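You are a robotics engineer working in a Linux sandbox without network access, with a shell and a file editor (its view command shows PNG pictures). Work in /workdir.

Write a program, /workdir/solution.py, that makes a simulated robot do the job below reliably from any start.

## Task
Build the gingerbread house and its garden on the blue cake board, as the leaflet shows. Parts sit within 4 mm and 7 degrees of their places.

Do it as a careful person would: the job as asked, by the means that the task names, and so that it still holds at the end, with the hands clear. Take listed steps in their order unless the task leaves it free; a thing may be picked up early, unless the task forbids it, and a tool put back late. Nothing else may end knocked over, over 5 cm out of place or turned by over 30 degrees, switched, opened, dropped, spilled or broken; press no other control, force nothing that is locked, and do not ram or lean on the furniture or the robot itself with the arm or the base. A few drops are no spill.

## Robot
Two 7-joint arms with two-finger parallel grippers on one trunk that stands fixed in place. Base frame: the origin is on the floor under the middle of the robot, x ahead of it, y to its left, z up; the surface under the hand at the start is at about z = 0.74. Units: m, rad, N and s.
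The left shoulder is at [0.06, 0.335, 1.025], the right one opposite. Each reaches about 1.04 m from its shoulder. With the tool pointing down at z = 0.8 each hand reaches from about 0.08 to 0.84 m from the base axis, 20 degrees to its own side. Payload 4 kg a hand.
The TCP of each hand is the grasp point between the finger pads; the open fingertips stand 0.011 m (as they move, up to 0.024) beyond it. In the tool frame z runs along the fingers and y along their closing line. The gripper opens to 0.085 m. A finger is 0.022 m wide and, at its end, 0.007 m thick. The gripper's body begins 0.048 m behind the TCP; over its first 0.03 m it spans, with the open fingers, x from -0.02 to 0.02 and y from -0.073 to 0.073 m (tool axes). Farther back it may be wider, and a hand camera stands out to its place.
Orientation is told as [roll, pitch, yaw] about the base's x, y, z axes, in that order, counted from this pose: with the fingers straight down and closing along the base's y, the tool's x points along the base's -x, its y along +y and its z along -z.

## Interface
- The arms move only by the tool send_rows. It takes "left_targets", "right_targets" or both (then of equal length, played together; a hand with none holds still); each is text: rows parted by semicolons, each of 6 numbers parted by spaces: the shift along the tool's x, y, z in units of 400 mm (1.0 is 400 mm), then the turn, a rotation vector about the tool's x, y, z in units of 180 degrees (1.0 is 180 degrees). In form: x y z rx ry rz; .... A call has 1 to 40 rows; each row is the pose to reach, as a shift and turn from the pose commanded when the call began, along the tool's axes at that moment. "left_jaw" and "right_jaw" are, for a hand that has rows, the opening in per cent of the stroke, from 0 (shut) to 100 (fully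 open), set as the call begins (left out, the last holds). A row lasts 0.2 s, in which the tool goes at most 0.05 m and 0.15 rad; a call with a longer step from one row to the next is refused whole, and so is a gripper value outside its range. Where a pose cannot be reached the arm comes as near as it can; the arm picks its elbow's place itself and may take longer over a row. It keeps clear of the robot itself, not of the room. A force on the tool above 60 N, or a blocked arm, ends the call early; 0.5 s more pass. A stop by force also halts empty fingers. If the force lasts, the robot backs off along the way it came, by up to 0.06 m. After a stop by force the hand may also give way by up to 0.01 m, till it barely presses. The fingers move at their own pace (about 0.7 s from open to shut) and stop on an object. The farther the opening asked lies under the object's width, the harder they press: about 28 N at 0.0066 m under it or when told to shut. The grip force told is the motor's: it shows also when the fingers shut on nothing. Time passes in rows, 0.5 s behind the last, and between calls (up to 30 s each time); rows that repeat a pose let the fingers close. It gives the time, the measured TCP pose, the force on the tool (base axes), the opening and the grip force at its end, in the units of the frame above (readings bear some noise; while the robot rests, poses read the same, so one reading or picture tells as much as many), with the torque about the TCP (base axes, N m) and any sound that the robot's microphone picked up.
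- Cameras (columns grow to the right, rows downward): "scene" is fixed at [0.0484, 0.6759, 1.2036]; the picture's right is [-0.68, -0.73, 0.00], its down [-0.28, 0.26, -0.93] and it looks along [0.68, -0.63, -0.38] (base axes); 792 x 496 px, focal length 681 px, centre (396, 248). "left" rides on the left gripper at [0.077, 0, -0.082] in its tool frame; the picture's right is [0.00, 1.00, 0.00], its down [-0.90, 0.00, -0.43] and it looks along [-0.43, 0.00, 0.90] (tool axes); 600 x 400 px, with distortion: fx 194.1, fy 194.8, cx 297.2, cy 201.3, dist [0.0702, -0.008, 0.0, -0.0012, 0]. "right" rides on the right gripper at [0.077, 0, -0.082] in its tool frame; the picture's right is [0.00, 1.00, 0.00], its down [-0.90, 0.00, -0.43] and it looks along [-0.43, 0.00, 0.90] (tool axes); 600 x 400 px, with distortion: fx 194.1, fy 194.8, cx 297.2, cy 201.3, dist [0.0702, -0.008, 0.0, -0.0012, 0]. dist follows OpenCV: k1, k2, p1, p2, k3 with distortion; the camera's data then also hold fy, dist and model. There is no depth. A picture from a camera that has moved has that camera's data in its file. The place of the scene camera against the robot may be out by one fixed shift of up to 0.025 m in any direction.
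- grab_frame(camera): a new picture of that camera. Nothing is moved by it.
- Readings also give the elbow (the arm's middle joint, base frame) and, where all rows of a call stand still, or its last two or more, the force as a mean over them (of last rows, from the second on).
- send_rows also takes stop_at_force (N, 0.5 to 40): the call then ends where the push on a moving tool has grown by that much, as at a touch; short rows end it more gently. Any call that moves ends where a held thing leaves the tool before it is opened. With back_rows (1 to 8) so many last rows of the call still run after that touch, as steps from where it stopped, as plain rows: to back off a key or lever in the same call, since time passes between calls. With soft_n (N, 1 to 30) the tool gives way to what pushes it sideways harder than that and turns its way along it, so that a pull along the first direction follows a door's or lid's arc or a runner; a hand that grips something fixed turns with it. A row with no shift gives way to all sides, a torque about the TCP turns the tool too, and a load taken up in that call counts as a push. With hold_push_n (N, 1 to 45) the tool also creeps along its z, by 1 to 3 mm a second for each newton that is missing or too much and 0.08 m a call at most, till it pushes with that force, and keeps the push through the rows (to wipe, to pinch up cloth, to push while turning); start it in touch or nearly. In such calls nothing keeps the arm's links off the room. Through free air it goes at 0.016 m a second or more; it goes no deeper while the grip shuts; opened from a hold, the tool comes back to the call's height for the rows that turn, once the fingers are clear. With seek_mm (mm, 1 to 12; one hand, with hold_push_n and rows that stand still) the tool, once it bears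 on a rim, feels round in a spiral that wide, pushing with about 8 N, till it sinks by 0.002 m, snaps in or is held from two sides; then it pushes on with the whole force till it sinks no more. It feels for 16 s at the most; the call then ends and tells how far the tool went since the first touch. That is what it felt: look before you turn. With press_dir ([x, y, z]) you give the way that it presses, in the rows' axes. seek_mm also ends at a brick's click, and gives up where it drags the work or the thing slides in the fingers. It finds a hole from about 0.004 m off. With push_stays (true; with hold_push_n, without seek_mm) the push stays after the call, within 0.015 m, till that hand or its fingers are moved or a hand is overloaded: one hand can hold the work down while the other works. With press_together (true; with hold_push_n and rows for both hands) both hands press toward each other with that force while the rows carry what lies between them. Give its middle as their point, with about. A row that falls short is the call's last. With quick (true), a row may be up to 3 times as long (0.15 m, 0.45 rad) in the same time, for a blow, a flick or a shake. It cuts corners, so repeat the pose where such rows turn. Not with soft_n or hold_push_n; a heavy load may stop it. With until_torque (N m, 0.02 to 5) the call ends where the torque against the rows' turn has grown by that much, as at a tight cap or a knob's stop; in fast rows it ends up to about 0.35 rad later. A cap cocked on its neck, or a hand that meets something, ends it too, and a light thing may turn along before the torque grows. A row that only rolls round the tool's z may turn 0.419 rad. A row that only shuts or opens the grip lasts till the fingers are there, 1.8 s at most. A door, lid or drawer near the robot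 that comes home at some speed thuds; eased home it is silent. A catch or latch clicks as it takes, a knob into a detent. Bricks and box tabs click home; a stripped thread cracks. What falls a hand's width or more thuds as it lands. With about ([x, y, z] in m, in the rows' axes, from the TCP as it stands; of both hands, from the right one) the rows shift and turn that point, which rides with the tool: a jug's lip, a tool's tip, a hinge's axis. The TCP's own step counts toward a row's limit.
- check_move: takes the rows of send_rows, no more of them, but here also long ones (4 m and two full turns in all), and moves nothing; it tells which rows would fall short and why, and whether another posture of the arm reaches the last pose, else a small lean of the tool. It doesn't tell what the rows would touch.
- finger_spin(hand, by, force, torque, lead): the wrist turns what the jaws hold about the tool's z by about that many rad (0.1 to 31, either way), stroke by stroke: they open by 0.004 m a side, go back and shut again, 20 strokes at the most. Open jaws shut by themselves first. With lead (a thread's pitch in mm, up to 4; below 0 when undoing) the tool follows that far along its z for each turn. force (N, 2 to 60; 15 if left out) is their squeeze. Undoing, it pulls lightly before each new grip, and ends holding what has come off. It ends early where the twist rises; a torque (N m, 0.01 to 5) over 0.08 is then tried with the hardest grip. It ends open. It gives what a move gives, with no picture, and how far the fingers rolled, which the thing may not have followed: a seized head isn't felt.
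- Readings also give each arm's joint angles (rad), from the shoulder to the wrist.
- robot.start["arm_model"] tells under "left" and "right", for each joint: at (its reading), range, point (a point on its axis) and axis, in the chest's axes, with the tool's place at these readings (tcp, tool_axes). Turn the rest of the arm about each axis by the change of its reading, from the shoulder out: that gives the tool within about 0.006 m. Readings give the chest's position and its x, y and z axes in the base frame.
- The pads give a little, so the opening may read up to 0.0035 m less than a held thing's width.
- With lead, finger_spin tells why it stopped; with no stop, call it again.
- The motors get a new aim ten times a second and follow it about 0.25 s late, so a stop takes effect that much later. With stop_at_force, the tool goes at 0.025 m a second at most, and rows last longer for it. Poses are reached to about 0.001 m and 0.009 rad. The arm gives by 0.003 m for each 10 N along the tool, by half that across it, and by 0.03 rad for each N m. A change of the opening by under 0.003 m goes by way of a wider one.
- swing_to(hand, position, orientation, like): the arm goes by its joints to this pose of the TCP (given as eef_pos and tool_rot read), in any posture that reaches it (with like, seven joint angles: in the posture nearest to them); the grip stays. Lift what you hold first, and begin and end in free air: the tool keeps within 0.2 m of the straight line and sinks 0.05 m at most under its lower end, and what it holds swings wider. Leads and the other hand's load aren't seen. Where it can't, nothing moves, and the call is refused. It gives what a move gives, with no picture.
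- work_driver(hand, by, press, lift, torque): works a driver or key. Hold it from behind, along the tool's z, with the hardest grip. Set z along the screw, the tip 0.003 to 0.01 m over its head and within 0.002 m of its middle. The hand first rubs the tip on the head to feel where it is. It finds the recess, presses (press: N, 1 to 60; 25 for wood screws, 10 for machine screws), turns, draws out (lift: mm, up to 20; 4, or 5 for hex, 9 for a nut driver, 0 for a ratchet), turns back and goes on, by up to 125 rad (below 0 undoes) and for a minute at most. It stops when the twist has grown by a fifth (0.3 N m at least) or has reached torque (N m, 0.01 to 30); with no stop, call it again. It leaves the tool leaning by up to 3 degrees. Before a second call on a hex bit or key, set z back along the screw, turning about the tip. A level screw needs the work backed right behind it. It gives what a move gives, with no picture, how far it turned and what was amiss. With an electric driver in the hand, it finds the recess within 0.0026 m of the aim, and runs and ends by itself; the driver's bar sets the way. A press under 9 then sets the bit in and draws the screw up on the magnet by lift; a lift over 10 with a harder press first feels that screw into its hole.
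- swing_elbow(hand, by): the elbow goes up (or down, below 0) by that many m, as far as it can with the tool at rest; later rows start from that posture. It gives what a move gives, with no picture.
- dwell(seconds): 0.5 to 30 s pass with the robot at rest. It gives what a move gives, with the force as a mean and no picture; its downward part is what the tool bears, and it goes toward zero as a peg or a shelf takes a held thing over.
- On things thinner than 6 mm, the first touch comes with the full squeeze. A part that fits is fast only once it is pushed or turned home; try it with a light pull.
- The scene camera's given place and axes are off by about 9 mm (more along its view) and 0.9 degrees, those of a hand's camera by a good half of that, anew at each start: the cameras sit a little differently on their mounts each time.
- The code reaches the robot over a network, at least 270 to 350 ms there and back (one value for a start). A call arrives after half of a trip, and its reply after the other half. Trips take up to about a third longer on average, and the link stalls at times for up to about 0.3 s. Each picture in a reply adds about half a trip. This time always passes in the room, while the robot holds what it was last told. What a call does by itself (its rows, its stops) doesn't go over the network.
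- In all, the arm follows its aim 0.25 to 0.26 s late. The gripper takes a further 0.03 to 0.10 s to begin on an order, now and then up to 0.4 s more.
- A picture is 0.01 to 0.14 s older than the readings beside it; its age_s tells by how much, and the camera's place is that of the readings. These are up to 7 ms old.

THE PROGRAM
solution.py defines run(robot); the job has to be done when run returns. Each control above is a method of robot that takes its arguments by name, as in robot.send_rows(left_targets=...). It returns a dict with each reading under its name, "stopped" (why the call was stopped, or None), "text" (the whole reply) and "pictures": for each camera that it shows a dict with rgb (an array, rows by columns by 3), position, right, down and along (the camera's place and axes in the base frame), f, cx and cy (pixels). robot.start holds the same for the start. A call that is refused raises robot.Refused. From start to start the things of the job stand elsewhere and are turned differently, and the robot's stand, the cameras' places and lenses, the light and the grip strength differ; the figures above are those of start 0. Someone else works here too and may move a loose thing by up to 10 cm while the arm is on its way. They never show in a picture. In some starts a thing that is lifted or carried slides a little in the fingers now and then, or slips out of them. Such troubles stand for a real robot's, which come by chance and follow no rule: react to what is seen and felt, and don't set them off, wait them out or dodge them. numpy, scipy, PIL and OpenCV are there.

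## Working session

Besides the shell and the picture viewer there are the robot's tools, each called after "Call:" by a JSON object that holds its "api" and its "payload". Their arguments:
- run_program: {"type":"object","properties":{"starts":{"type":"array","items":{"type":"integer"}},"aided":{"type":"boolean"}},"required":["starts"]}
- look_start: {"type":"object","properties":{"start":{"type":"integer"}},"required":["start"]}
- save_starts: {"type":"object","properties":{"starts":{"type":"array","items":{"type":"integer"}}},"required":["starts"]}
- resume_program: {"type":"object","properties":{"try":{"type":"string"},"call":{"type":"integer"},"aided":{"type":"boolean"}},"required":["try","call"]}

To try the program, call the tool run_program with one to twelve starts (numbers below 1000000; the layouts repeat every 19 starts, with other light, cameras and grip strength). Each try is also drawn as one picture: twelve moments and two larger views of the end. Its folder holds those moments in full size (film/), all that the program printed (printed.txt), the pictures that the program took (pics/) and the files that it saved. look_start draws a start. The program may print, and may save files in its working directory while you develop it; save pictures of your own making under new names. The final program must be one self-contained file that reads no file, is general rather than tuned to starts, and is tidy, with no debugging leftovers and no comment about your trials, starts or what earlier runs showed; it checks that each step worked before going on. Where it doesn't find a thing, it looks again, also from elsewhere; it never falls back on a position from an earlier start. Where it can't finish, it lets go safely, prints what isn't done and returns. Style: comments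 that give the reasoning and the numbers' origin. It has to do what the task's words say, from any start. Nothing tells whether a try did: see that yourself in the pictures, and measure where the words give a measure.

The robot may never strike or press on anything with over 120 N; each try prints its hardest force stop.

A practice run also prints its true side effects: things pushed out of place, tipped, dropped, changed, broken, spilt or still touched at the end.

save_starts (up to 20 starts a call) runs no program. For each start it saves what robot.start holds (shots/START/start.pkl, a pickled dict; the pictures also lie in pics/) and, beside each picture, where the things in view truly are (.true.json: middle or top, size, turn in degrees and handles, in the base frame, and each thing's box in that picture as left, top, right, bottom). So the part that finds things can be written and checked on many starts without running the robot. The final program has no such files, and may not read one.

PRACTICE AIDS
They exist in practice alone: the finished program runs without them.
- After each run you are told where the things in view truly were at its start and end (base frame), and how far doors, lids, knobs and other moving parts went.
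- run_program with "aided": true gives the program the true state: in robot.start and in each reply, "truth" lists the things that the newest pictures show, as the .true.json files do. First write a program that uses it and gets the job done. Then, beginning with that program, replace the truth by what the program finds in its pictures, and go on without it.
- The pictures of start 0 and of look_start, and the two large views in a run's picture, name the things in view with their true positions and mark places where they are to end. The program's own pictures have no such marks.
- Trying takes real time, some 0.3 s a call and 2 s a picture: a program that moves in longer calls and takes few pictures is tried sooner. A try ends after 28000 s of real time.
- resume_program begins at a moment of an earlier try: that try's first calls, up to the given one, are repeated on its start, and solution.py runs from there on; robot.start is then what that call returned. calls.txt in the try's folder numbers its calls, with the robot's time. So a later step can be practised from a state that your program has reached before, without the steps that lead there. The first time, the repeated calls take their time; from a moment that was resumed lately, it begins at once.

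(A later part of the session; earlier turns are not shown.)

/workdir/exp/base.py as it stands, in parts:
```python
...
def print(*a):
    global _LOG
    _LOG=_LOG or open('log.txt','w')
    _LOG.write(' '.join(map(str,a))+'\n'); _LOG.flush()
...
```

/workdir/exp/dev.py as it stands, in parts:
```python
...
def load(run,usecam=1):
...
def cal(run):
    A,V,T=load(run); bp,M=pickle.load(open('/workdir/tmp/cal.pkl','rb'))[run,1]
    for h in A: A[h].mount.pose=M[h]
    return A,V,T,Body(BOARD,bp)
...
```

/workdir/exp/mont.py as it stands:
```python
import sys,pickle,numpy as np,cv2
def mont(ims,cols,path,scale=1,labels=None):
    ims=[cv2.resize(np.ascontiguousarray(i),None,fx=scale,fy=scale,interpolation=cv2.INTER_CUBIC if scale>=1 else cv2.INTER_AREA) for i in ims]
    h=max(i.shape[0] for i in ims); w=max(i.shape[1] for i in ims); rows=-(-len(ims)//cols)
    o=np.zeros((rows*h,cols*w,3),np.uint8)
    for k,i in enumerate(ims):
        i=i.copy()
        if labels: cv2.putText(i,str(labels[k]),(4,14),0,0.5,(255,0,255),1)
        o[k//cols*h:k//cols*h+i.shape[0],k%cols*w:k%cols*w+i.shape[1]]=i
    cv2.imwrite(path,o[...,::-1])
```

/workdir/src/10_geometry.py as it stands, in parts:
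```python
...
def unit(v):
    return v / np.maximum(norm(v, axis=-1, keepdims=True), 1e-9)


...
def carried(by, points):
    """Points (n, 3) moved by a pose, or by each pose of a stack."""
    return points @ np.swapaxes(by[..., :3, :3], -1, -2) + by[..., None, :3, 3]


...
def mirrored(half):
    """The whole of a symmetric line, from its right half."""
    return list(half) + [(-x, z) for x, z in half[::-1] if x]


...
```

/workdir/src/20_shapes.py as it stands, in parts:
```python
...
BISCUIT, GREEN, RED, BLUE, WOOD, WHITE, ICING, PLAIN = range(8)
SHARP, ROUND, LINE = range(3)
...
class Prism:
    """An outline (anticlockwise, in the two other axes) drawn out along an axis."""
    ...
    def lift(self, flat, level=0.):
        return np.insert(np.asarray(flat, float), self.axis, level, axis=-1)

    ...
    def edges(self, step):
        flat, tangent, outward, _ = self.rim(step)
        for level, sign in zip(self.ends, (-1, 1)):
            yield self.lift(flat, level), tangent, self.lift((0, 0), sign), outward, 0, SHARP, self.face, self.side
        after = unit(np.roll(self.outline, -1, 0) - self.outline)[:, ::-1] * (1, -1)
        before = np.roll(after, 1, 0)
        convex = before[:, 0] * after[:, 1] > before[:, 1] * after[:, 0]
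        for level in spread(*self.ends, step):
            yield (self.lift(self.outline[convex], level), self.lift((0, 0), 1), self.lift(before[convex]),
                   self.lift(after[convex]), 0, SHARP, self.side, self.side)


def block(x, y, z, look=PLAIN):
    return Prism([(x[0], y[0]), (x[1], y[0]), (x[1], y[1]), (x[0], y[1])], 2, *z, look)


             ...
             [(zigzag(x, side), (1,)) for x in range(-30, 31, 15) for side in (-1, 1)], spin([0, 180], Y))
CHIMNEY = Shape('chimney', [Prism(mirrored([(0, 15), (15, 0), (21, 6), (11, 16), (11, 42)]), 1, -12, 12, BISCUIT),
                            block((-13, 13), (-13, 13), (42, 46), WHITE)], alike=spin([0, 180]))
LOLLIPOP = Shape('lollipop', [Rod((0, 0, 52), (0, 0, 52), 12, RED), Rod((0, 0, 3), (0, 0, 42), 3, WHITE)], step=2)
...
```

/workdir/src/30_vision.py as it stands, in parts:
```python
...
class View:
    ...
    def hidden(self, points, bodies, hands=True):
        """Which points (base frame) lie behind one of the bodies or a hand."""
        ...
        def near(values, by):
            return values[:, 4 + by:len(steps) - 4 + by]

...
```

```bash
cd /workdir; cat src/30_vision.py exp/dev.py
```

```text
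# -------------------------------------------------------------------------------------- vision

# The hand camera in the tool frame, as its pictures give it; the true mount is found at each start.
MOUNT = shift((76.8, 0, -81.4)) @ turn((-.3486, -.3486, 1.5413))
PIXEL = .6      # scatter of one edge point; thrice what is seen, since neighbours err alike


def spreads(shifts, turns):
    """The covariance of a twist with these standard deviations (mm, rad)."""
    return np.diag(np.r_[np.broadcast_to(shifts, 3), np.broadcast_to(turns, 3)] ** 2.)


class Body:
    """A thing and its pose: in the base frame or, while an arm holds it, in that arm's tool frame."""

    def __init__(self, shape, at, doubt=spreads(5, .05)):
        self.shape, self.pose, self.doubt, self.arm = shape, at, doubt, None

    def place(self, view=None):
        """Its pose in the base frame, now or in a view."""
        if self.arm is None:
            return self.pose
        return (view.tools[self.arm] if view else self.arm.tool) @ self.pose


def white_of(rgb):
    """The camera's colour cast, from the bright grey pixels (mostly the table)."""
    pixels = rgb[::4, ::4].reshape(-1, 3).astype(float)
    grey = pixels[(pixels.min(1) > 120) & (pixels.max(1) < 245) & (np.ptp(pixels, axis=1) < 40)]
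    return np.median(grey / grey[:, :1], axis=0) if len(grey) > 500 else np.full(3, np.nan)


def looks_of(rgb):
    """How much each pixel has each look (0 to 255), by colour ratios that shade hardly changes."""
    r, g, b = np.moveaxis(rgb + 8, -1, 0)
    warm, rich = np.log(r / g), np.log(r / b)
    maps = np.zeros((PLAIN + 1,) + r.shape, np.float32)
    maps[RED] = ramp(warm - .3 * rich, .35, .6)
    brown = ramp(rich, .25, .5) * ramp(warm, .05, .15) * (1 - maps[RED])
    # Biscuit and wood lie on two near curves; this line between them sorts 98 % of their pixels.
    maps[BISCUIT] = brown * ramp(warm + .57 * b / r, .565, .615)
    maps[WOOD] = brown - maps[BISCUIT]
    maps[GREEN] = ramp(-warm, 0, .3) * ramp(np.log(g / b), .35, .6)
    maps[BLUE] = ramp(-rich, .35, .6)
    maps[WHITE] = ramp(np.abs(rich), .55, .3) * ramp(b, 70, 110)
    maps[ICING] = ramp(cv2.morphologyEx(b, cv2.MORPH_TOPHAT, np.ones((9, 9))), 10, 45)
    maps[PLAIN] = 1
    return (maps * ramp(np.maximum(r, np.maximum(g, b)), 30, 50) * 255).astype(np.uint8)


class View:
    """Where a hand camera stands and how both hands stand in its way; with a picture once it is taken."""

    def __init__(self, arm, tools, widths, rgb=None):
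        self.arm, self.tools, self.rgb = arm, tools, rgb
        self.hands = [(gripper(4 * round(widths[a] / 4)), tools[a]) for a in tools]
        self.wobble = Body(None, np.eye(4))

    @cached_property
    def looks(self):
        return looks_of((self.rgb / np.nanmedian(self.arm.whites, axis=0)).astype(np.float32))

    @property
    def camera(self):
        return self.tools[self.arm] @ self.arm.mount.pose @ self.wobble.pose

    def pixels(self, points):
        """Pixels of points in the camera frame, and which of them are in the picture."""
        lens = self.arm.lens
        k1, k2, p1, p2, k3 = lens['dist']
        depth = np.maximum(points[..., 2], 1)
        x, y = points[..., 0] / depth, points[..., 1] / depth
        rr = np.minimum(x * x + y * y, 4)       # the lens formula folds back far outside the picture
        grow = 1 + rr * (k1 + rr * (k2 + rr * k3))
        u = lens['f'] * (x * grow + 2 * p1 * x * y + p2 * (rr + 2 * x * x)) + lens['cx']
        v = lens['fy'] * (y * grow + 2 * p2 * x * y + p1 * (rr + 2 * y * y)) + lens['cy']
        rows, columns = lens['rgb'].shape[:2]
        return np.stack([u, v], -1), (depth > 20) & (u > 3) & (u < columns - 4) & (v > 3) & (v < rows - 4)

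    def hidden(self, points, bodies, hands=True):
        """Which points (base frame) lie behind one of the bodies or a hand."""
        eye = self.camera[:3, 3]
        result = np.zeros(len(points), bool)
        for shape, at in self.hands * hands + [(body.shape, body.place(self)) for body in bodies]:
            back = inv(at)
            result[~result] = shape.blocks(carried(back, eye[None])[0], carried(back, points[~result]))
        return result

    def outline(self, body, bodies, every=1):
        """The body's edge points that show in this view, in its frame: places, outward ways, looks."""
        edges = {name: column[::every] for name, column in body.shape.edges.items()}
        at = body.place(self)
        into = inv(self.camera) @ at
        sight = unit(inv(into)[:3, 3] - edges['at'])
        outward = np.cross(edges['tangent'], sight)
        steep = norm(outward, axis=1) > .25     # an edge seen end on has no clear sides
        outward = unit(outward)
        first, second = dot(edges['first'], sight), dot(edges['second'], sight)
        sharp, line = edges['kind'] == SHARP, edges['kind'] == LINE
        # A sharp edge shows where one of its faces turns away, or where the two differ in look.
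        border = (first > .1) & (edges['look'] != edges['other'])
        shows = np.where(sharp, border | (first * second < 0), np.where(line, first > .3, dot(outward, edges['first']) >= 0))
        look = np.where(sharp & ~border & (first < .1), edges['other'], edges['look'])
        toward = np.where((first > 0)[:, None], edges['second'], edges['first'])
        outward[sharp & (dot(outward, toward) < 0)] *= -1
        # The line of sight touches a ball or a rod a little nearer than its middle.
        lean = (edges['radius'] / norm(inv(into)[:3, 3] - edges['at'], axis=1))[:, None]
        points = edges['at'] + edges['radius'][:, None] * (outward * np.sqrt(np.maximum(1 - lean ** 2, 0)) + sight * lean)
        keep = np.flatnonzero(shows & steep & (look != PLAIN) & self.pixels(carried(into, points))[1])
        # A point just outside the edge must be in plain view too, or the edge cannot be told.
        beside = carried(at, points[keep] + np.where(line[keep], 0, 1.5)[:, None] * outward[keep])
        lost = self.hidden(beside, bodies)
        # Nor can biscuit be told against biscuit behind it.
        brown = ~lost & (look[keep] == BISCUIT)
        behind = beside[brown] + 300 * unit(beside[brown] - self.camera[:3, 3])
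        lost[brown] = self.hidden(behind, [other for other in bodies if other.shape in PARTS], hands=False)
        keep = keep[~lost]
        return points[keep], outward[keep], look[keep]

    def slopes(self, body, points, outward):
        """Pixels of edge points, their run per mm outward, and the edges' answers to twists of body and camera."""
        into = inv(self.camera) @ body.place(self)
        seen, seen_outward = carried(into, points), outward @ into[:3, :3].T
        pixels = self.pixels(seen)[0]
        run = (self.pixels(seen + .1 * seen_outward)[0] - pixels) / .1
        scale = norm(run, axis=1, keepdims=True)
        return (pixels, run / scale, scale * np.c_[outward, np.cross(points, outward)],
                -scale * np.c_[seen_outward, np.cross(seen, seen_outward)])

    def offsets(self, pixels, ways, look, reach):
        """How many pixels along its way the picture has each edge, and how clear that edge is (0 to 1)."""
        steps = np.arange(-reach - 2.5, reach + 2.6, .5)
        u, v = np.moveaxis(pixels[:, None] + steps[:, None] * ways[:, None], -1, 0).astype(np.float32)
        rows = len(self.rgb)
        colour = cv2.remap(self.rgb.astype(np.float32), u, v, cv2.INTER_LINEAR, borderMode=cv2.BORDER_REPLICATE)
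        line = (look == ICING)[:, None]
        sheet = (np.where(line, BISCUIT, look[:, None]) * rows + np.clip(v, 0, rows - 1)).astype(np.float32)
        alike = cv2.remap(np.vstack(self.looks), u, sheet, cv2.INTER_LINEAR) / 255

        def near(values, by):
            return values[:, 4 + by:len(steps) - 4 + by]

        blue = colour[..., 2]
        ridge = near(blue, 0) - (near(blue, -4) + near(blue, 4)) / 2
        strength = np.where(line, ridge, norm(near(colour, 2) - near(colour, -2), axis=-1))
        # White on the white table shows only by being brighter than its shadow.
        brighter = (look == WHITE)[:, None] * ramp(near(blue, -3) - near(blue, 3), 5, 30)
        inner, outer = np.maximum(near(alike, -3), near(alike, -4)), np.minimum(near(alike, 3), near(alike, 4))
        fits = np.where(line, np.maximum(near(alike, -4), near(alike, 4)), inner * np.maximum(1 - outer / np.maximum(inner, .01), brighter))
        before, here, after = strength[:, :-2], strength[:, 1:-1], strength[:, 2:]
        clear = fits[:, 1:-1] * ramp(here, 8, 40) * ((here >= before) & (here > after))
        best = np.arange(len(pixels)), np.argmax(clear * np.exp(-(steps[5:-5] / reach) ** 2), axis=1)
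        bend = np.minimum(before[best] - 2 * here[best] + after[best], -1e-6)
        return steps[5:-5][best[1]] + .25 * np.clip((before[best] - after[best]) / bend, -2, 2), clear[best]


WOBBLE = spreads(.3, .0015)     # what calibration leaves of a camera's error, anew in each view


def fit(views, movers, bodies, reaches=(6, 4, 3, 2, 2), mounts=()):
    """Moves the movers (and mounts) till their edges lie on those in the pictures.

    Each one's pose and doubt count as what is known beforehand, and are replaced by the result.
    The bodies are all that may stand in the way. Returns for each mover how many of its edge
    points should show and what share of these was found within a pixel.
    """
    unknown = [*movers, *mounts, *(view.wobble for view in views)]
    known = [(u.pose, inv(u.doubt)) for u in (*movers, *mounts)] + [(np.eye(4), inv(WOBBLE))] * len(views)
    columns = {u: np.arange(6 * k, 6 * k + 6) for k, u in enumerate(unknown)}
    bodies = list({*bodies, *movers})
    outlines = {}
    for count, reach in enumerate(reaches):
        blocks, tally = [], {mover: np.zeros(2) for mover in movers}
        for view, mover in itertools.product(views, movers):
            if count % 2 == 0:
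                outlines[view, mover] = view.outline(mover, bodies)
            points, outward, look = outlines[view, mover]
            if len(points):
                pixels, ways, by_body, by_camera = view.slopes(mover, points, outward)
                offset, clear = view.offsets(pixels, ways, look, reach)
                moving = [mover, view.wobble] + [view.arm.mount] * (view.arm.mount in mounts)
                blocks.append((np.concatenate([columns[u] for u in moving]),
                               np.hstack([by_body, by_camera, by_camera][:len(moving)]), offset, clear))
                tally[mover] += len(points), np.sum((clear > .3) & (np.abs(offset) < 1))
        step = np.zeros(6 * len(unknown))
        for tolerance in reach * np.array([1, .5, .3, .2, .2]):
            weight, pull = np.zeros((len(step), len(step))), np.zeros(len(step))
            for u, (before, sure) in zip(unknown, known):
                weight[np.ix_(columns[u], columns[u])] = sure
                pull[columns[u]] = sure @ twist(inv(u.pose) @ before)
            for index, slopes, offset, clear in blocks:
                trust = clear / PIXEL ** 2 / (1 + ((offset - slopes @ step[index]) / tolerance / 2) ** 2) ** 2
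                weight[np.ix_(index, index)] += slopes.T @ (slopes * trust[:, None])
                pull[index] += slopes.T @ (offset * trust)
            step = np.linalg.solve(weight, pull)
        for u in unknown:
            u.pose = u.pose @ untwist(step[columns[u]])
    doubt = inv(weight)
    for u in unknown:
        u.doubt = doubt[np.ix_(columns[u], columns[u])]
    return [(shown, found / max(shown, 1)) for shown, found in tally.values()]


def blur_of(shape, doubt):
    """The standard deviation of the shape's worst known key point."""
    slopes = np.concatenate([np.broadcast_to(np.eye(3), (len(shape.keys), 3, 3)),
                             np.cross(shape.keys[:, None], np.eye(3))], -1)
    return np.sqrt(np.einsum('kij,jl,kil->k', slopes, doubt, slopes).max())

"""offline helpers: loads src/*.py into this namespace"""
import glob,pickle,sys,time,os
for f in sorted(glob.glob('/workdir/src/*.py')): exec(compile(open(f).read(),f,'exec'))
sys.path.insert(0,'/workdir/exp')
from mont import mont
np.set_printoptions(suppress=True,linewidth=200,precision=2)
class FakeArm:
    def __init__(s,name,lens): s.name=name; s.lens=lens; s.whites=[]; s.mount=Body(None,MOUNT,spreads((6,6,9),.012)); s.side=1 if name=='left' else -1
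def tool_of(l,h): return pose(Rotation.from_euler('xyz',l[h+'_tool_rot']).as_matrix()@np.diag([-1,1,-1]),np.array(l[h+'_eef_pos'])*1000)
def load(run,usecam=1):
    L=pickle.load(open(f'/workdir/runs/{run}/log.pkl','rb'))
    A={h:FakeArm(h,L['start']['pictures'][h]) for h in('left','right')}
    V=[]
    for l in L['log']:
        if l['cam']=='scene': continue
        p=l['reply']['pictures'][l['cam']]; tools={A[h]:tool_of(l['last'],h) for h in A}
        c=pose(np.array([p['right'],p['down'],p['along']]).T,np.array(p['position'])*1000)@inv(MOUNT)
        if usecam==1: tools[A[l['cam']]]=c
        if usecam==2: tools[A[l['cam']]][:3,:3]=c[:3,:3]
        v=View(A[l['cam']],tools,{A[h]:l['last'][h+'_width']*1000 for h in A},p['rgb']); v.arm.whites.append(white_of(v.rgb)); v.tag=l['tag']; v.given=c; V.append(v)
    return A,V,L['start']['truth']
def draw(v,movers,bodies=(),scale=3,crop=True,reach=2,pad=15):
    im=cv2.resize(v.rgb,None,fx=scale,fy=scale,interpolation=cv2.INTER_CUBIC); allp=[]
    for b in movers:
        P,O,K=v.outline(b,list({*bodies,*movers}))
        if not len(P): continue
        px,w,_,_=v.slopes(b,P,O); off,cl=v.offsets(px,w,K,reach); allp.append(px)
        for p,o,c,wi in zip(px,off,cl,w):
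            q=tuple(np.round((p+.5)*scale-.5).astype(int).tolist())
            cv2.circle(im,q,1,(0,255,0) if c>.3 and abs(o)<1 else (0,255,255) if c>.3 else (255,0,255),-1)
    if crop and allp:
        a=np.vstack(allp); lo=np.maximum(a.min(0)-pad,0).astype(int)*scale; hi=(a.max(0)+pad).astype(int)*scale; im=im[lo[1]:hi[1],lo[0]:hi[0]]
    return im
def fitto(im,w,h):
    s=min(w/im.shape[1],h/im.shape[0]); return cv2.resize(im,None,fx=s,fy=s,interpolation=cv2.INTER_AREA if s<1 else cv2.INTER_CUBIC)
def ortho(v,at,ur,vr,res,step=10):
    U,W=np.meshgrid(np.arange(*ur,res),np.arange(vr[1],vr[0],-res))
    uv=v.pixels(carried(inv(v.camera)@at,np.stack([U,W,0*U],-1)))[0].astype(np.float32)
    im=cv2.remap(v.rgb,uv[...,0],uv[...,1],cv2.INTER_CUBIC)
    for a in range(-(-ur[0]//step)*step,ur[1],step):
        x=round((a-ur[0])/res)
        if a%(2*step)==0: cv2.putText(im,str(a),(x-10,10),0,.35,(0,0,255),1)
        for b in range(-(-vr[0]//step)*step,vr[1],step):
            y=round((vr[1]-b)/res); cv2.circle(im,(x,y),1,(255,0,255) if (a%50 or b%50) else (0,255,0),-1)
    for b in range(-(-vr[0]//(2*step))*2*step,vr[1],2*step): cv2.putText(im,str(b),(0,round((vr[1]-b)/res)+4),0,.35,(0,0,255),1)
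    return im
def tpose(t): return shift(np.array(t['centre'])*1000)@spin(t['yaw'])
def cal(run):
    A,V,T=load(run); bp,M=pickle.load(open('/workdir/tmp/cal.pkl','rb'))[run,1]
    for h in A: A[h].mount.pose=M[h]
    return A,V,T,Body(BOARD,bp)
def resid(v,b,bodies=(),reach=2):
    P,O,K=v.outline(b,list({*bodies,b}))
    if not len(P): return np.zeros((0,9))
    px,w,J,_=v.slopes(b,P,O); off,cl=v.offsets(px,w,K,reach); sc=norm(J[:,:3],axis=1)
    return np.c_[P,O,K,off/sc,sc][(cl>.3)&(np.abs(off)<1.6)]
SH={'gingerbread wall':WALL,'gingerbread door gable':DOOR,'gingerbread window gable':WINDOW,'forked tree half':FORKED,'pointed tree half':POINTED,'gingerbread fence':FENCE,'gingerbread gate':GATE}
def plates(T): return [Body(SH[t['name']],tpose(t)@shift((0,0,-SH[t['name']].box[1,2]/2)),spreads(3,.03)) for t in T if t['name'] in SH]
def racks(T):
    w=sorted([t for t in T if t['name']=='gingerbread wall'],key=lambda t:t['centre'][0])[0]; g=[t for t in T if 'gate' in t['name']][0]
    return [Body(RACK,tpose(w)@shift((0,0,-28))),Body(TRAY,tpose(g)@shift((0,0,-22.5)))]
```

View /workdir/start0/pics/000_scene.png

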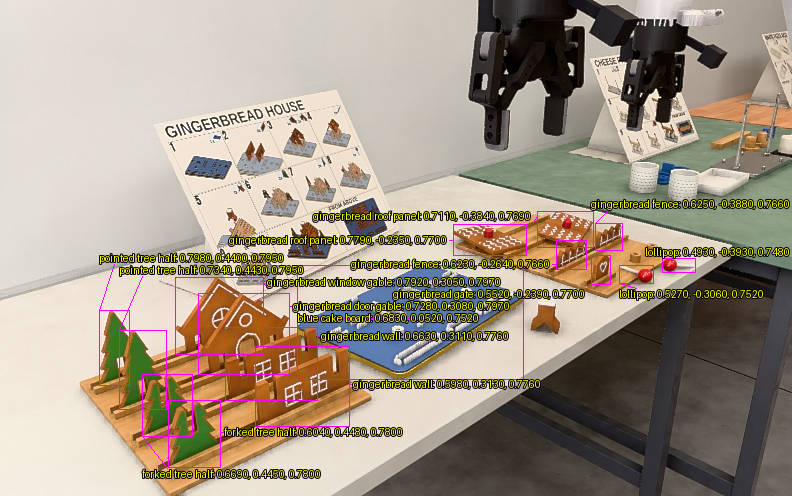

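```bash
cd /workdir; cat exp/base.py exp/e5.py exp/emu.py exp/kin.py exp/lay.py exp/mont.py; ls shots/0 shots/0/pics; ls tmp | head -100 | tr '\n' ' '
```

```text
import numpy as np, pickle, time
_LOG=None
def print(*a):
    global _LOG
    _LOG=_LOG or open('log.txt','w')
    _LOG.write(' '.join(map(str,a))+'\n'); _LOG.flush()
from scipy.spatial.transform import Rotation as Rot
R0=np.diag([-1.,1.,-1.])
def rpy(r,p,y): return Rot.from_euler('xyz',[r,p,y]).as_matrix()@R0
def D(*a): return rpy(*np.radians(a))
class Bot:
    def __init__(s,robot):
        s.r=robot; s.last=robot.start; s.cmd={}; s.log=[]; s.n=0
        for h in('left','right'): s.cmd[h]=s.pose(h)
    def pose(s,h): return np.array(s.last[h+'_eef_pos']),rpy(*s.last[h+'_tool_rot'])
    def go(s,h,p,R,jaw=None,step=0.04,rstep=0.12,hold=0,**kw):
        p0,Ra=s.cmd[h]; p=np.array(p,float)
        d=Ra.T@(p-p0); w=Rot.from_matrix(Ra.T@R).as_rotvec()
        n=max(1,int(np.ceil(max(np.linalg.norm(d)/step,np.linalg.norm(w)/rstep))))
        if n>38:
            s.go(h,p0+Ra@d/2,Ra@Rot.from_rotvec(w/2).as_matrix(),jaw,step,rstep); return s.go(h,p,R,jaw,step,rstep,hold,**kw)
        rows=[np.r_[d*k/n/0.4,w*k/n/np.pi] for k in list(range(1,n+1))+[n]*hold]
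        a={h+'_targets':';'.join(' '.join('%.6f'%v for v in r) for r in rows)}
        if jaw is not None: a[h+'_jaw']=jaw
        t=time.time()
        s.last=s.r.send_rows(**a,**kw)
        pm,Rm=s.pose(h)
        e=np.linalg.norm(pm-p); er=Rot.from_matrix(R.T@Rm).magnitude()
        print('go',h,p.round(4),'err',((pm-p)*1000).round(1),round(er,4),'stop',s.last['stopped'],'pics',list(s.last.get('pictures',{})),'t',s.last['time'],'real %.1f'%(time.time()-t),'q',s.last[h+'_joint angles'],'F',s.last[h+'_ft_force'],'w',s.last[h+'_width'])
        s.cmd[h]=(p,R) if e<0.004 and er<0.03 and not s.last['stopped'] else (pm,Rm)
        return s.last
    def snap(s,cam,tag=''):
        t=time.time()
        r=s.r.grab_frame(camera=cam)
        s.log.append(dict(tag=tag,cam=cam,reply=r,last=s.last))
        print('snap',len(s.log)-1,cam,tag,'real %.1f'%(time.time()-t))
        return r
    def save(s): pickle.dump(dict(start=s.r.start,log=s.log),open('log.pkl','wb'))
def to_rpy(R): return Rot.from_matrix(R@R0.T).as_euler('xyz')
def swing(b,h,p,R,like=None):
    a=dict(like=list(like)) if like is not None else {}
    b.last=b.r.swing_to(hand=h,position=list(map(float,p)),orientation=list(map(float,to_rpy(R))),**a)
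    b.cmd[h]=b.pose(h); print('swing',h,b.cmd[h][0],b.last[h+'_joint angles'],b.last['stopped'],b.last['time'])
def axes(z,x):
    z=np.array(z,float); z/=np.linalg.norm(z); x=np.array(x,float); x-=z*(x@z); x/=np.linalg.norm(x)
    return np.c_[x,np.cross(z,x),z]
def lookfrom(cam,R): return np.array(cam)-R@np.array([0.077,0,-0.082])
def run(robot):
    try: run2(robot)
    finally: B.save()
def run2(robot):
    global B
    b=B=Bot(robot)
    T=robot.start['truth']; seen={}
    c=np.array([t['centre'] for t in T if 'board' in t['name']][0])
    def snap(h,tag):
        for t in b.snap(h,tag)['truth']: seen[(t['name'],tuple(np.round(t['centre'],2)))]=t
    def reach(h,p,R):
        S=np.array([.06,.335 if h=='left' else -.335,1.025]); p=np.array(p,float)
        while np.linalg.norm(p-R[:,2]*.3095-S)>.715: p[:2]+=(S-p)[:2]*.01
        return p
    r=robot.check_move(left_targets='0 0 0.1 0 0 0;-2 0 0.1 0 0 0;0 0 0 0 0 0.5;0 0 0 0 0 0.9'); print({k:v for k,v in r.items() if k!='truth'})
    b.go('right',[0.40,-0.40,1.03],D(0,0,-90))
    for h,sg in (('left',1),('right',-1)):
        for cam,yaw in (((.40,.05,1.10),90),((.66,.08,1.10),90),((.68,.30,1.10),90),((.40,.30,1.10),90),((.70,.45,1.10),180),((.55,.55,1.10),270),((.60,.28,1.10),270)):
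            R=D(0,0,sg*yaw); b.go(h,reach(h,lookfrom([cam[0],sg*cam[1],cam[2]],R),R),R); snap(h,'survey')
        for R,d in ((D(0,0,sg*270),(0,0,.14)),(D(0,0,sg*170),(-0.03,0,.12)),(D(0,0,sg*90),(0,0,.11)),(D(0,-35,0),(0,0,0.10))):
            b.go(h,reach(h,c+d,R),R); snap(h,'board')
        b.go(h,[0.45,sg*.1,1.0],D(0,0,sg*60))
        if h=='left': b.go(h,[0.40,0.40,1.03],D(0,0,90))
    for k,t in list(seen.items()):
        print(t)
        p=np.array(t['centre'])
        if not('chim' in k[0] or 'lolli' in k[0]) or (p[0]>.74 and p[1]>-.3): continue
        for R in (D(0,-25,-90),D(0,-25,-180),D(0,0,-90)):
            R=R if R[2,2]<-.99 else Rot.from_rotvec(R[:,1]*0).as_matrix()@R
            q=reach('right',lookfrom(p-R@np.array([-.2,0,.98])*.175,R),R); q[2]=max(q[2],.835)
            b.go('right',q,R); snap('right','close '+k[0])
import sys; sys.path.insert(0,'/workdir/exp')
import pickle,re,numpy as np
from kin import fk
from scipy.spatial.transform import Rotation as Rot
np.set_printoptions(suppress=True,linewidth=200,precision=2)
run='006_start4'
S=pickle.load(open(f'runs/{run}/log.pkl','rb'))['start']
Q={h:np.array(S[h+'_joint angles']) for h in('left','right')}
for line in list(open(f'runs/{run}/log.txt'))[:75]:
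    m=re.match(r'(go|swing) (left|right)',line)
    if not m: continue
    h=m[2]; q1=np.array(eval(re.search(r'(q |\] )(\[[^\]]*,[^\]]*\])',line)[2])); q=Q[h].copy(); Q[h]=q1
    if m[1]=='swing': continue
    M=S['arm_model'][h]; p0,R0,_,_=fk(M,q); p1,R1,_,_=fk(M,q1); w=Rot.from_matrix(R0.T@R1).as_rotvec(); lo,hi=np.array(M['range']).T
    if np.abs(q-q1).max()<.3 or np.linalg.norm(w)>3.1: continue
    for t in np.linspace(0,1,30):
        for _ in range(2):
            p,R,A,P=fk(M,q); e=np.r_[p0+(p1-p0)*t-p,Rot.from_matrix(R0@Rot.from_rotvec(w*t).as_matrix()@R.T).as_rotvec()]
            J=np.r_[np.cross(A,p-P).T,A.T]; q=np.clip(q+J.T@np.linalg.solve(J@J.T+1e-4*np.eye(6),e),lo,hi)
    print(h,q1,q-q1)
import numpy as np
from scipy.spatial.transform import Rotation as Rot
def fk(m,q):
    R=np.eye(3); t=np.zeros(3); A=[];Pn=[]
    for a,p,q0,qi in zip(np.array(m['axis']),np.array(m['point']),m['at'],q):
        A.append(R@a); Pn.append(R@p+t)
        Q=Rot.from_rotvec(a/np.linalg.norm(a)*(qi-q0)).as_matrix(); t=t+R@(p-Q@p); R=R@Q
    return R@np.array(m['tcp'])+t+[0,0,1.0248],R@np.array(m['tool_axes']).T,np.array(A),np.array(Pn)+[0,0,1.0248]
import json,glob,numpy as np,cv2
def things(s):
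    T={}
    for f in sorted(glob.glob(f'/workdir/shots/{s}/pics/*.true.json')):
        for t in json.load(open(f))['things']:
            T[(t['name'],tuple(t['centre']))]=t
    return list(T.values())
if __name__=='__main__':
    ims=[]
    for s in range(19):
        im=np.full((300,460,3),255,np.uint8)
        def P(x,y): return (int(240-y*370),int(400-x*370))
        for sh in (.335,-.335): cv2.circle(im,P(.06,sh),int(.73*370),(200,200,255),1)
        for t in things(s):
            c=t['centre'];a=np.radians(t['yaw']);u=np.array([np.cos(a),np.sin(a)]);v=np.array([-u[1],u[0]]);w,h=t['size'][0]/2,t['size'][1]/2
            col=(200,100,0) if 'board' in t['name'] else (0,0,255) if 'lolli' in t['name'] else (0,150,0) if 'tree' in t['name'] else (255,0,255) if 'chim' in t['name'] else (150,150,150) if 'rack' in t['name'] else (0,80,150)
            cv2.polylines(im,[np.array([P(*(c[:2]+u*w*i+v*h*j)) for i,j in((1,1),(1,-1),(-1,-1),(-1,1))])],1,col,1)
            if 'board' in t['name']: cv2.line(im,P(*(c[:2]-v*.08-u*.13)),P(*(c[:2]-v*.08+u*.13)),(0,0,0),2)
        cv2.putText(im,str(s),(5,20),0,.7,(0,0,0),2); cv2.rectangle(im,(0,0),(459,299),(0,0,0)); ims.append(im)
    ims.append(ims[0]*0)
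    cv2.imwrite('/workdir/tmp/a.png',np.vstack([np.hstack(ims[i:i+4]) for i in range(0,20,4)]))
import sys,pickle,numpy as np,cv2
def mont(ims,cols,path,scale=1,labels=None):
    ims=[cv2.resize(np.ascontiguousarray(i),None,fx=scale,fy=scale,interpolation=cv2.INTER_CUBIC if scale>=1 else cv2.INTER_AREA) for i in ims]
    h=max(i.shape[0] for i in ims); w=max(i.shape[1] for i in ims); rows=-(-len(ims)//cols)
    o=np.zeros((rows*h,cols*w,3),np.uint8)
    for k,i in enumerate(ims):
        i=i.copy()
        if labels: cv2.putText(i,str(labels[k]),(4,14),0,0.5,(255,0,255),1)
        o[k//cols*h:k//cols*h+i.shape[0],k%cols*w:k%cols*w+i.shape[1]]=i
    cv2.imwrite(path,o[...,::-1])
shots/0:
pics
start.pkl

shots/0/pics:
000_left.json
000_left.png
000_left.true.json
000_right.json
000_right.png
000_right.true.json
000_scene.json
000_scene.png
000_scene.true.json
a.png b.png b4.pkl b4b.pkl cal.pkl col.npy he.pkl leaf.png sc0.png sc1.png sc2.png sc3.png sc4.png 
```

```bash
cd /workdir/exp; python lay.py; python - <<'E'
import pickle
from mont import mont
L=pickle.load(open('/workdir/runs/007_start2/log.pkl','rb'))
ims=[l['reply']['pictures'][l['cam']]['rgb'] for l in L['log']]
print(len(ims))
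mont(ims[:18],4,'/workdir/tmp/b.png',0.75,list(range(18)))
E
```

```text
25
```

View /workdir/tmp/a.png

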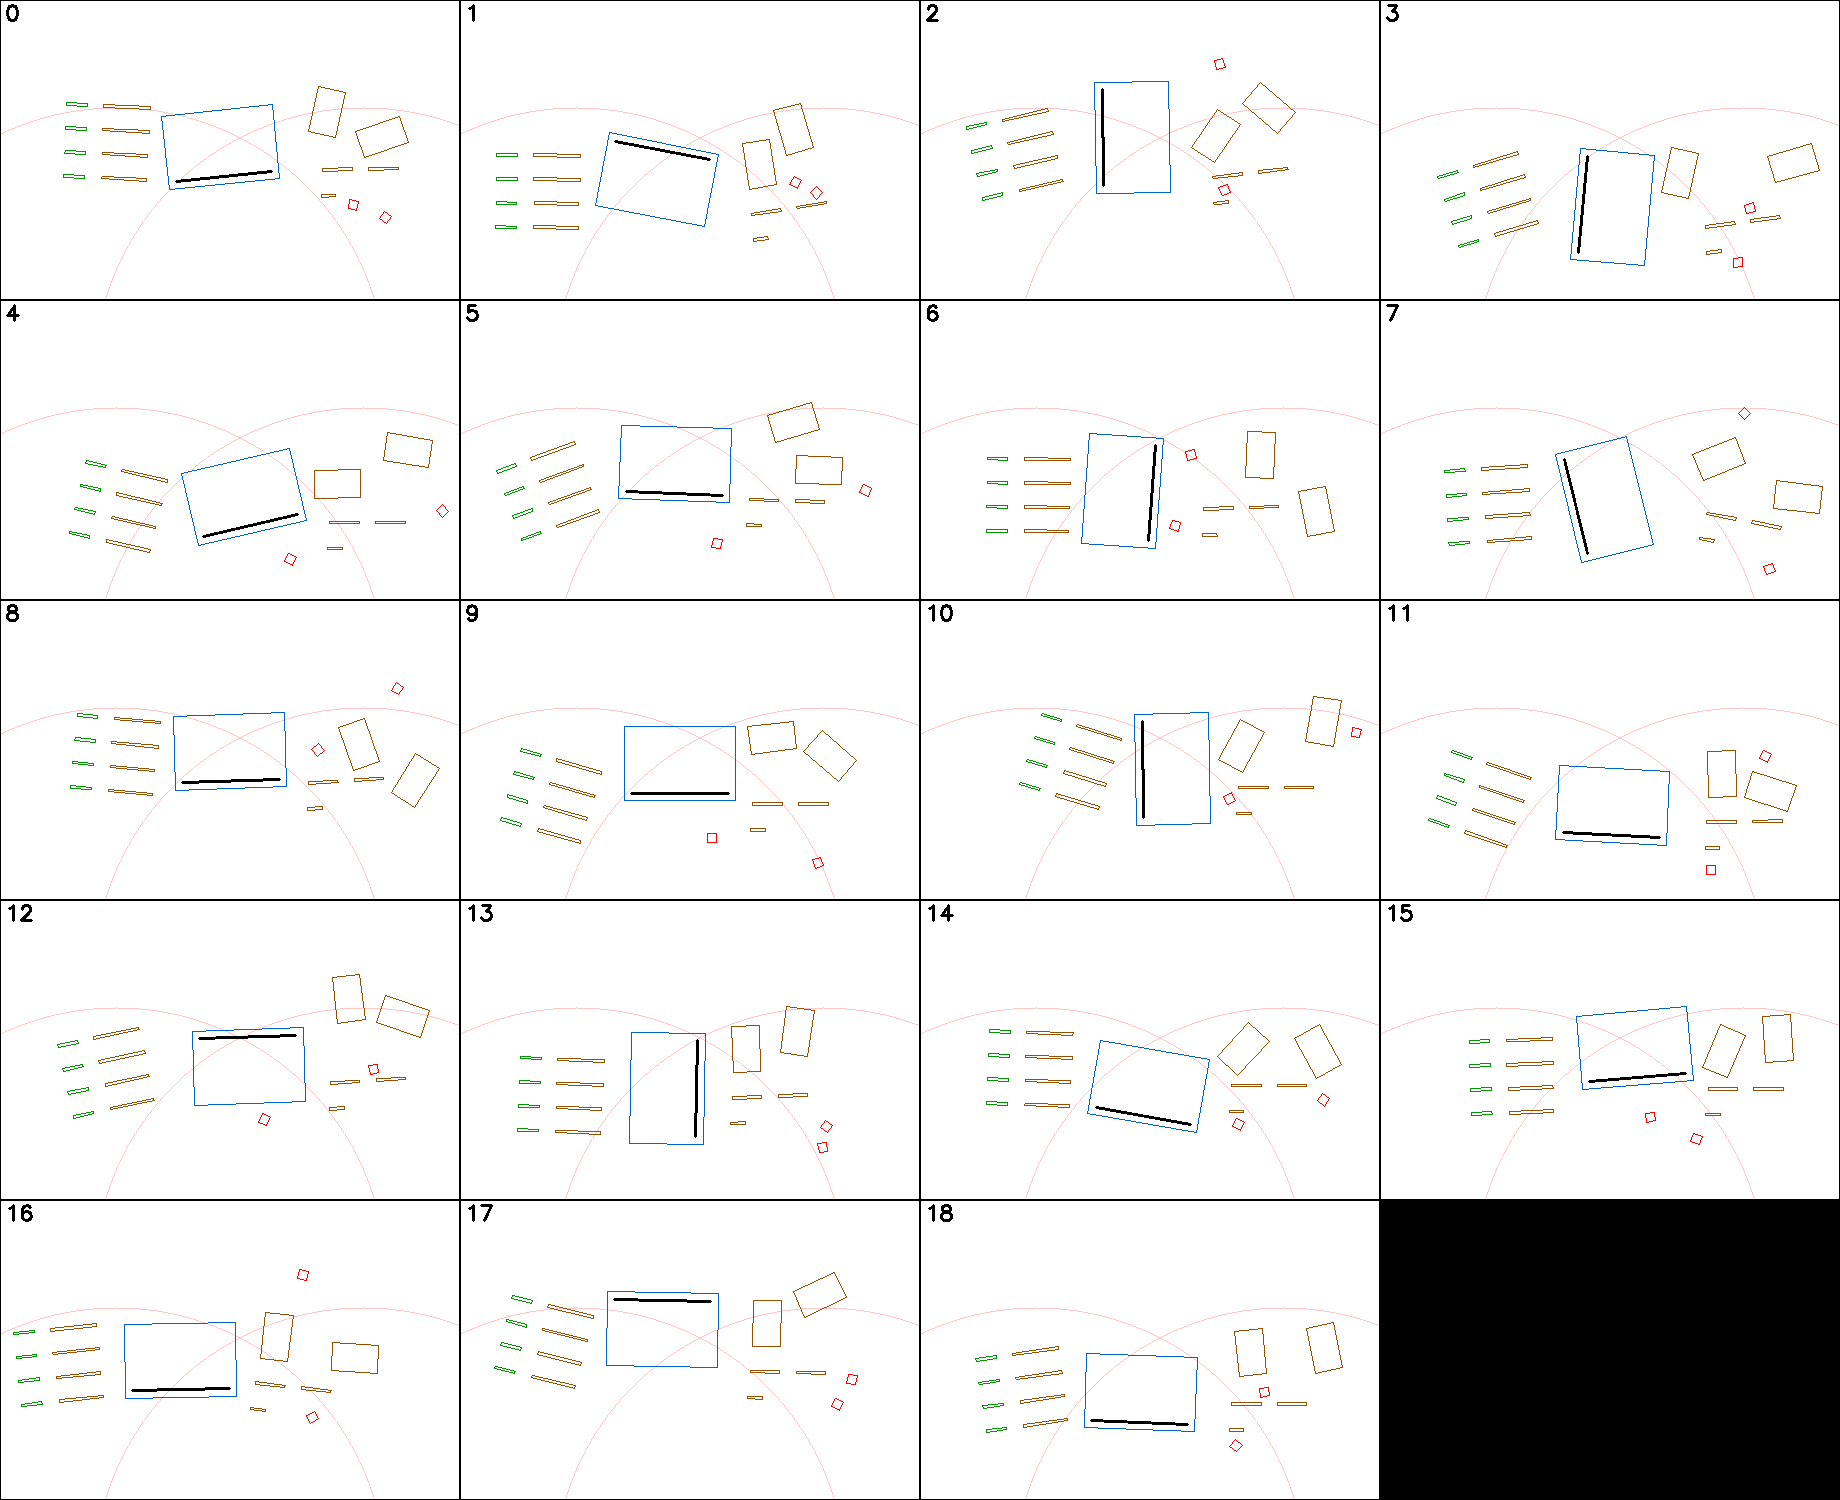

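View /workdir/tmp/b.png

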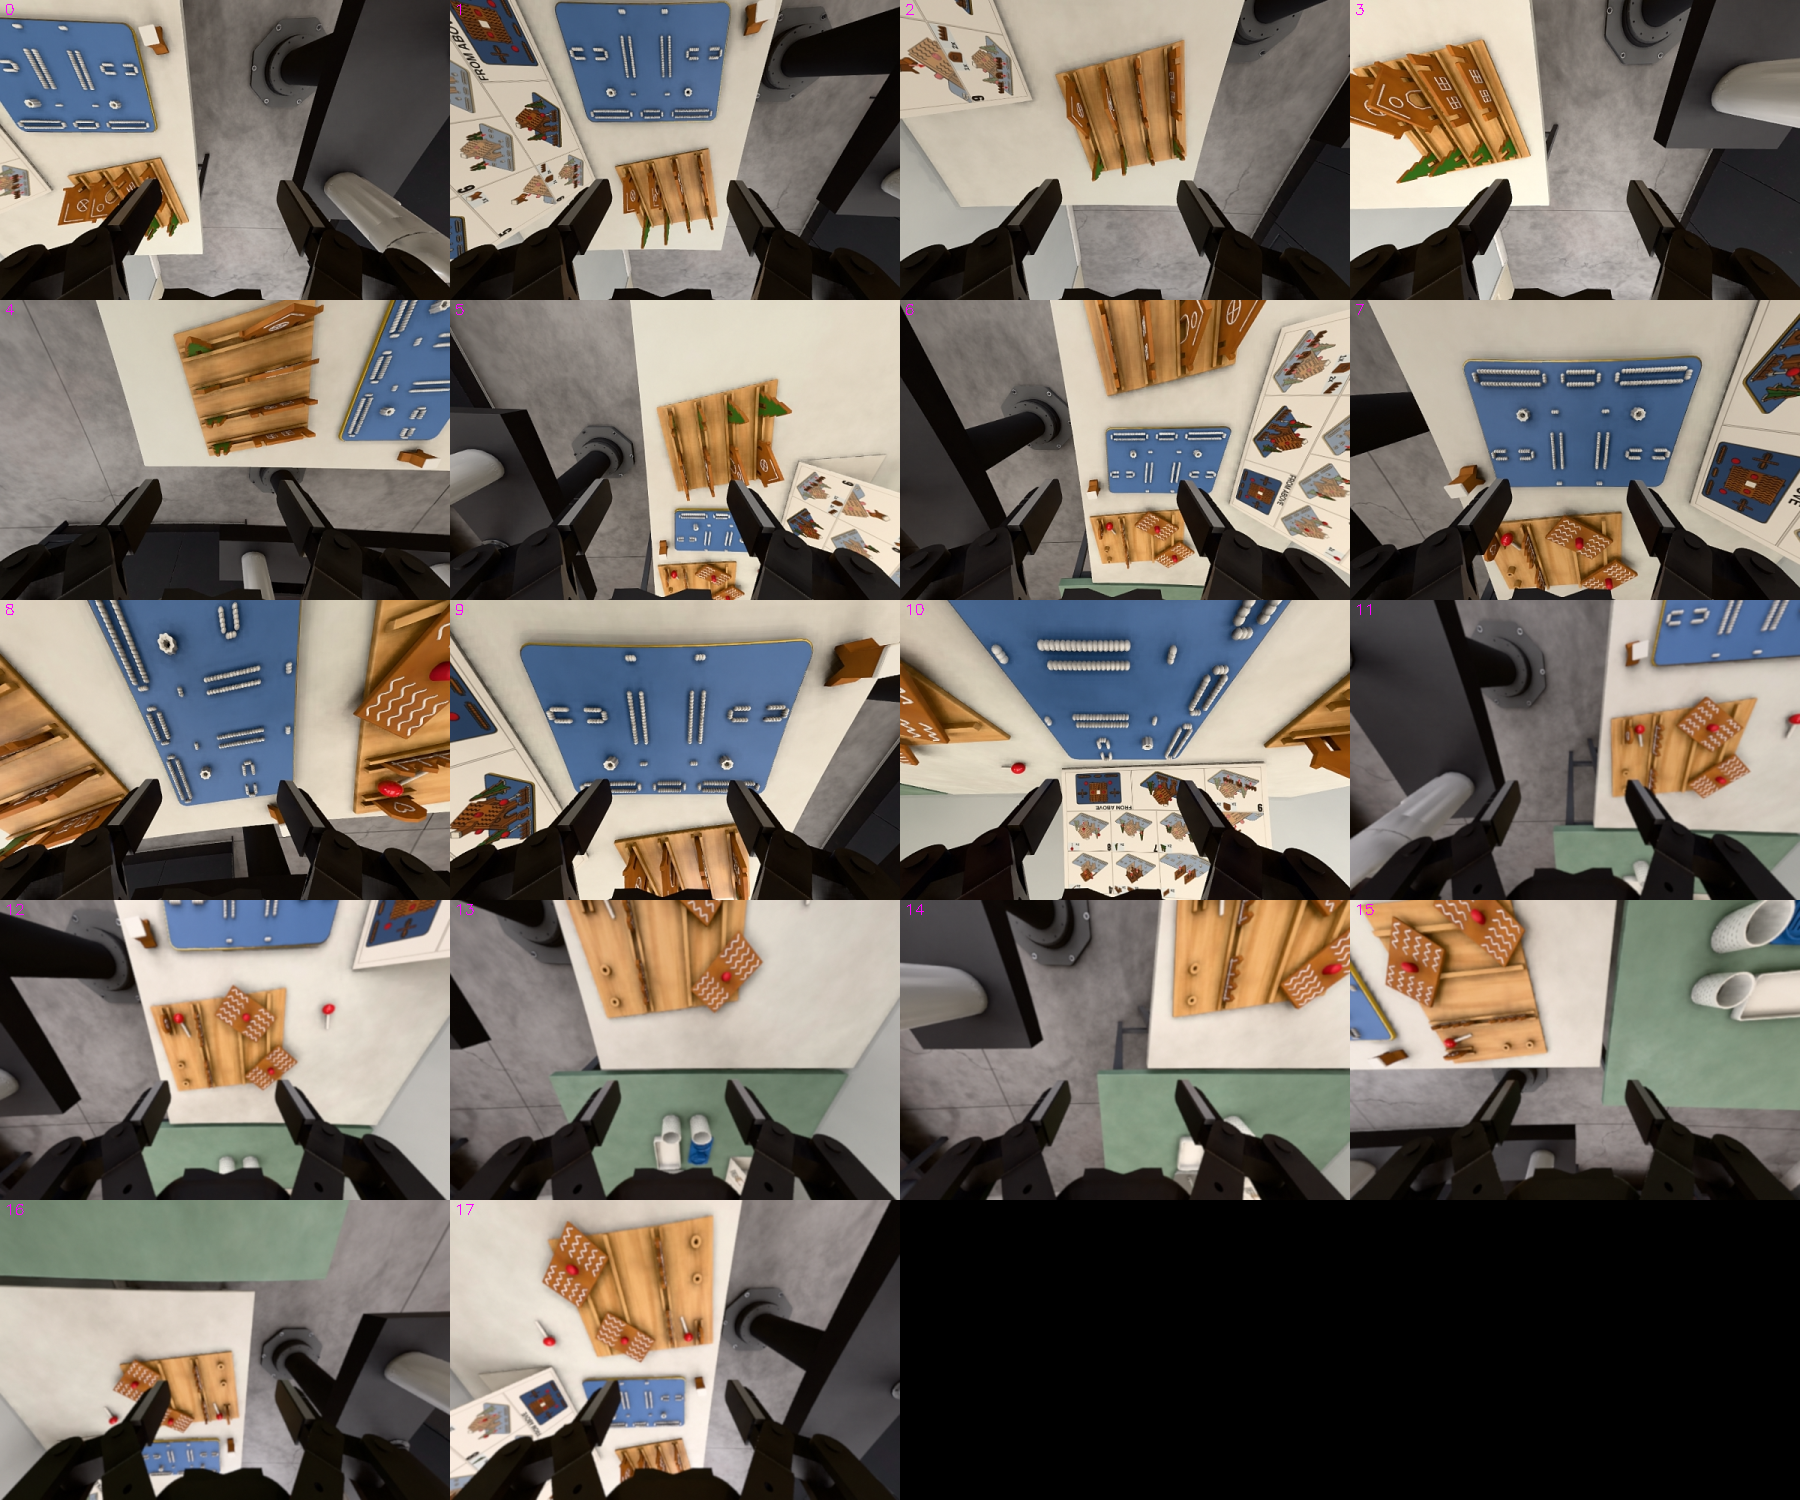

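```bash
cd /workdir; python - <<'E'
import re
p='src/20_shapes.py'; s=open(p).read()
s=s.replace("""            yield self.lift(flat, level), tangent, self.lift((0, 0), sign), outward, 0, SHARP, self.face, self.side
""","""            at, normal = self.lift(flat, level), self.lift((0, 0), sign)
            if self.face == GREEN:      # the green coat ends 1.3 mm inside the biscuit's edge
                yield at - 1.3 * outward, tangent, normal, outward, 0, SHARP, GREEN, PLAIN
            yield at, tangent, normal, outward, 0, SHARP, PLAIN if self.face == GREEN else self.face, self.side
""")
s=s.replace("""[Prism(mirrored([(0, 15), (15, 0), (21, 6), (11, 16), (11, 42)]), 1, -12, 12, BISCUIT),
                            block((-13, 13), (-13, 13), (42, 46), WHITE)]""","""[Prism(mirrored([(0, 15), (15, 0), (18.5, 0), (19, 7.5), (11, 16), (11, 42)]), 1, -12, 12, BISCUIT),
                            block((-12, 12), (-13, 13), (42, 46), WHITE)]""")
open(p,'w').write(s)
p='src/30_vision.py'; s=open(p).read()
s=s.replace("""        strength = np.where(line, ridge, norm(near(colour, 2) - near(colour, -2), axis=-1))
""","""        change = near(colour, 2) - near(colour, -2)
        strength = np.select([line, look[:, None] == GREEN], [ridge, change @ (1, -1, 0)], norm(change, axis=-1))
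""")
open(p,'w').write(s)
E
cd exp; cat > g1.py <<'E'
from dev import *
A,V,T,board=cal('006_start4')
print([(k,v.tag,v.arm.name) for k,v in enumerate(V)])
ims=[]
for k in range(26,32):
    v=V[k]; im=cv2.resize(v.rgb,None,fx=1.5,fy=1.5,interpolation=cv2.INTER_CUBIC); im=(255*(im/255.)**.6).astype(np.uint8)
    L=v.arm.lens; U,W=np.meshgrid((np.arange(900)+.5)/1.5-.5,(np.arange(600)+.5)/1.5-.5)
    n=cv2.undistortPoints(np.stack([U,W],-1).reshape(-1,1,2)[::1],np.array([[L['f'],0,L['cx']],[0,L['fy'],L['cy']],[0,0,1]]),np.array(L['dist']))[:,0]
    P=carried(v.camera,unit(np.c_[n,np.ones(len(n))])*700).reshape(600,900,3)[::2,::2].reshape(-1,3)
    m=np.concatenate([v.hidden(c,[]) for c in np.array_split(P,10)]).reshape(300,450).astype(np.uint8); m=cv2.resize(m,(900,600),interpolation=0)
    cv2.drawContours(im,cv2.findContours(m,cv2.RETR_LIST,cv2.CHAIN_APPROX_NONE)[0],-1,(255,0,255),1); ims.append(im)
mont(ims,2,'../tmp/a.png')
E
time python g1.py; grep swing ../runs/006_start4/log.txt | head -5
```

```text
[(0, 'board', 'left'), (1, 'board', 'left'), (2, 'board', 'left'), (3, 'board', 'left'), (4, 'board', 'right'), (5, 'board', 'right'), (6, 'board', 'right'), (7, 'board', 'right'), (8, 'rack', 'left'), (9, 'rack', 'left'), (10, 'rack', 'left'), (11, 'rack', 'left'), (12, 'pre chimney', 'right'), (13, 'grip chimney', 'right'), (14, 'held chimney', 'right'), (15, 'show chimney', 'left'), (16, 'show chimney', 'left'), (17, 'show chimney', 'left'), (18, 'show chimney', 'left'), (19, 'pre lolli', 'right'), (20, 'grip lolli', 'right'), (21, 'held lolli', 'right'), (22, 'show lolli', 'left'), (23, 'show lolli', 'left'), (24, 'show lolli', 'left'), (25, 'show lolli', 'left'), (26, 'gripper -90 100', 'left'), (27, 'gripper -90 60', 'left'), (28, 'gripper -90 30', 'left'), (29,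 'gripper -90 0', 'left'), (30, 'gripper 0 0', 'left'), (31, 'gripper 0 100', 'left')]
swing left [0.5005 0.1504 0.9297] [-0.871, 1.279, -1.021, 1.789, -0.525, 0.84, 2.206] None 62.5
real	0m6.692s
user	0m6.731s
sys	0m0.513s
```

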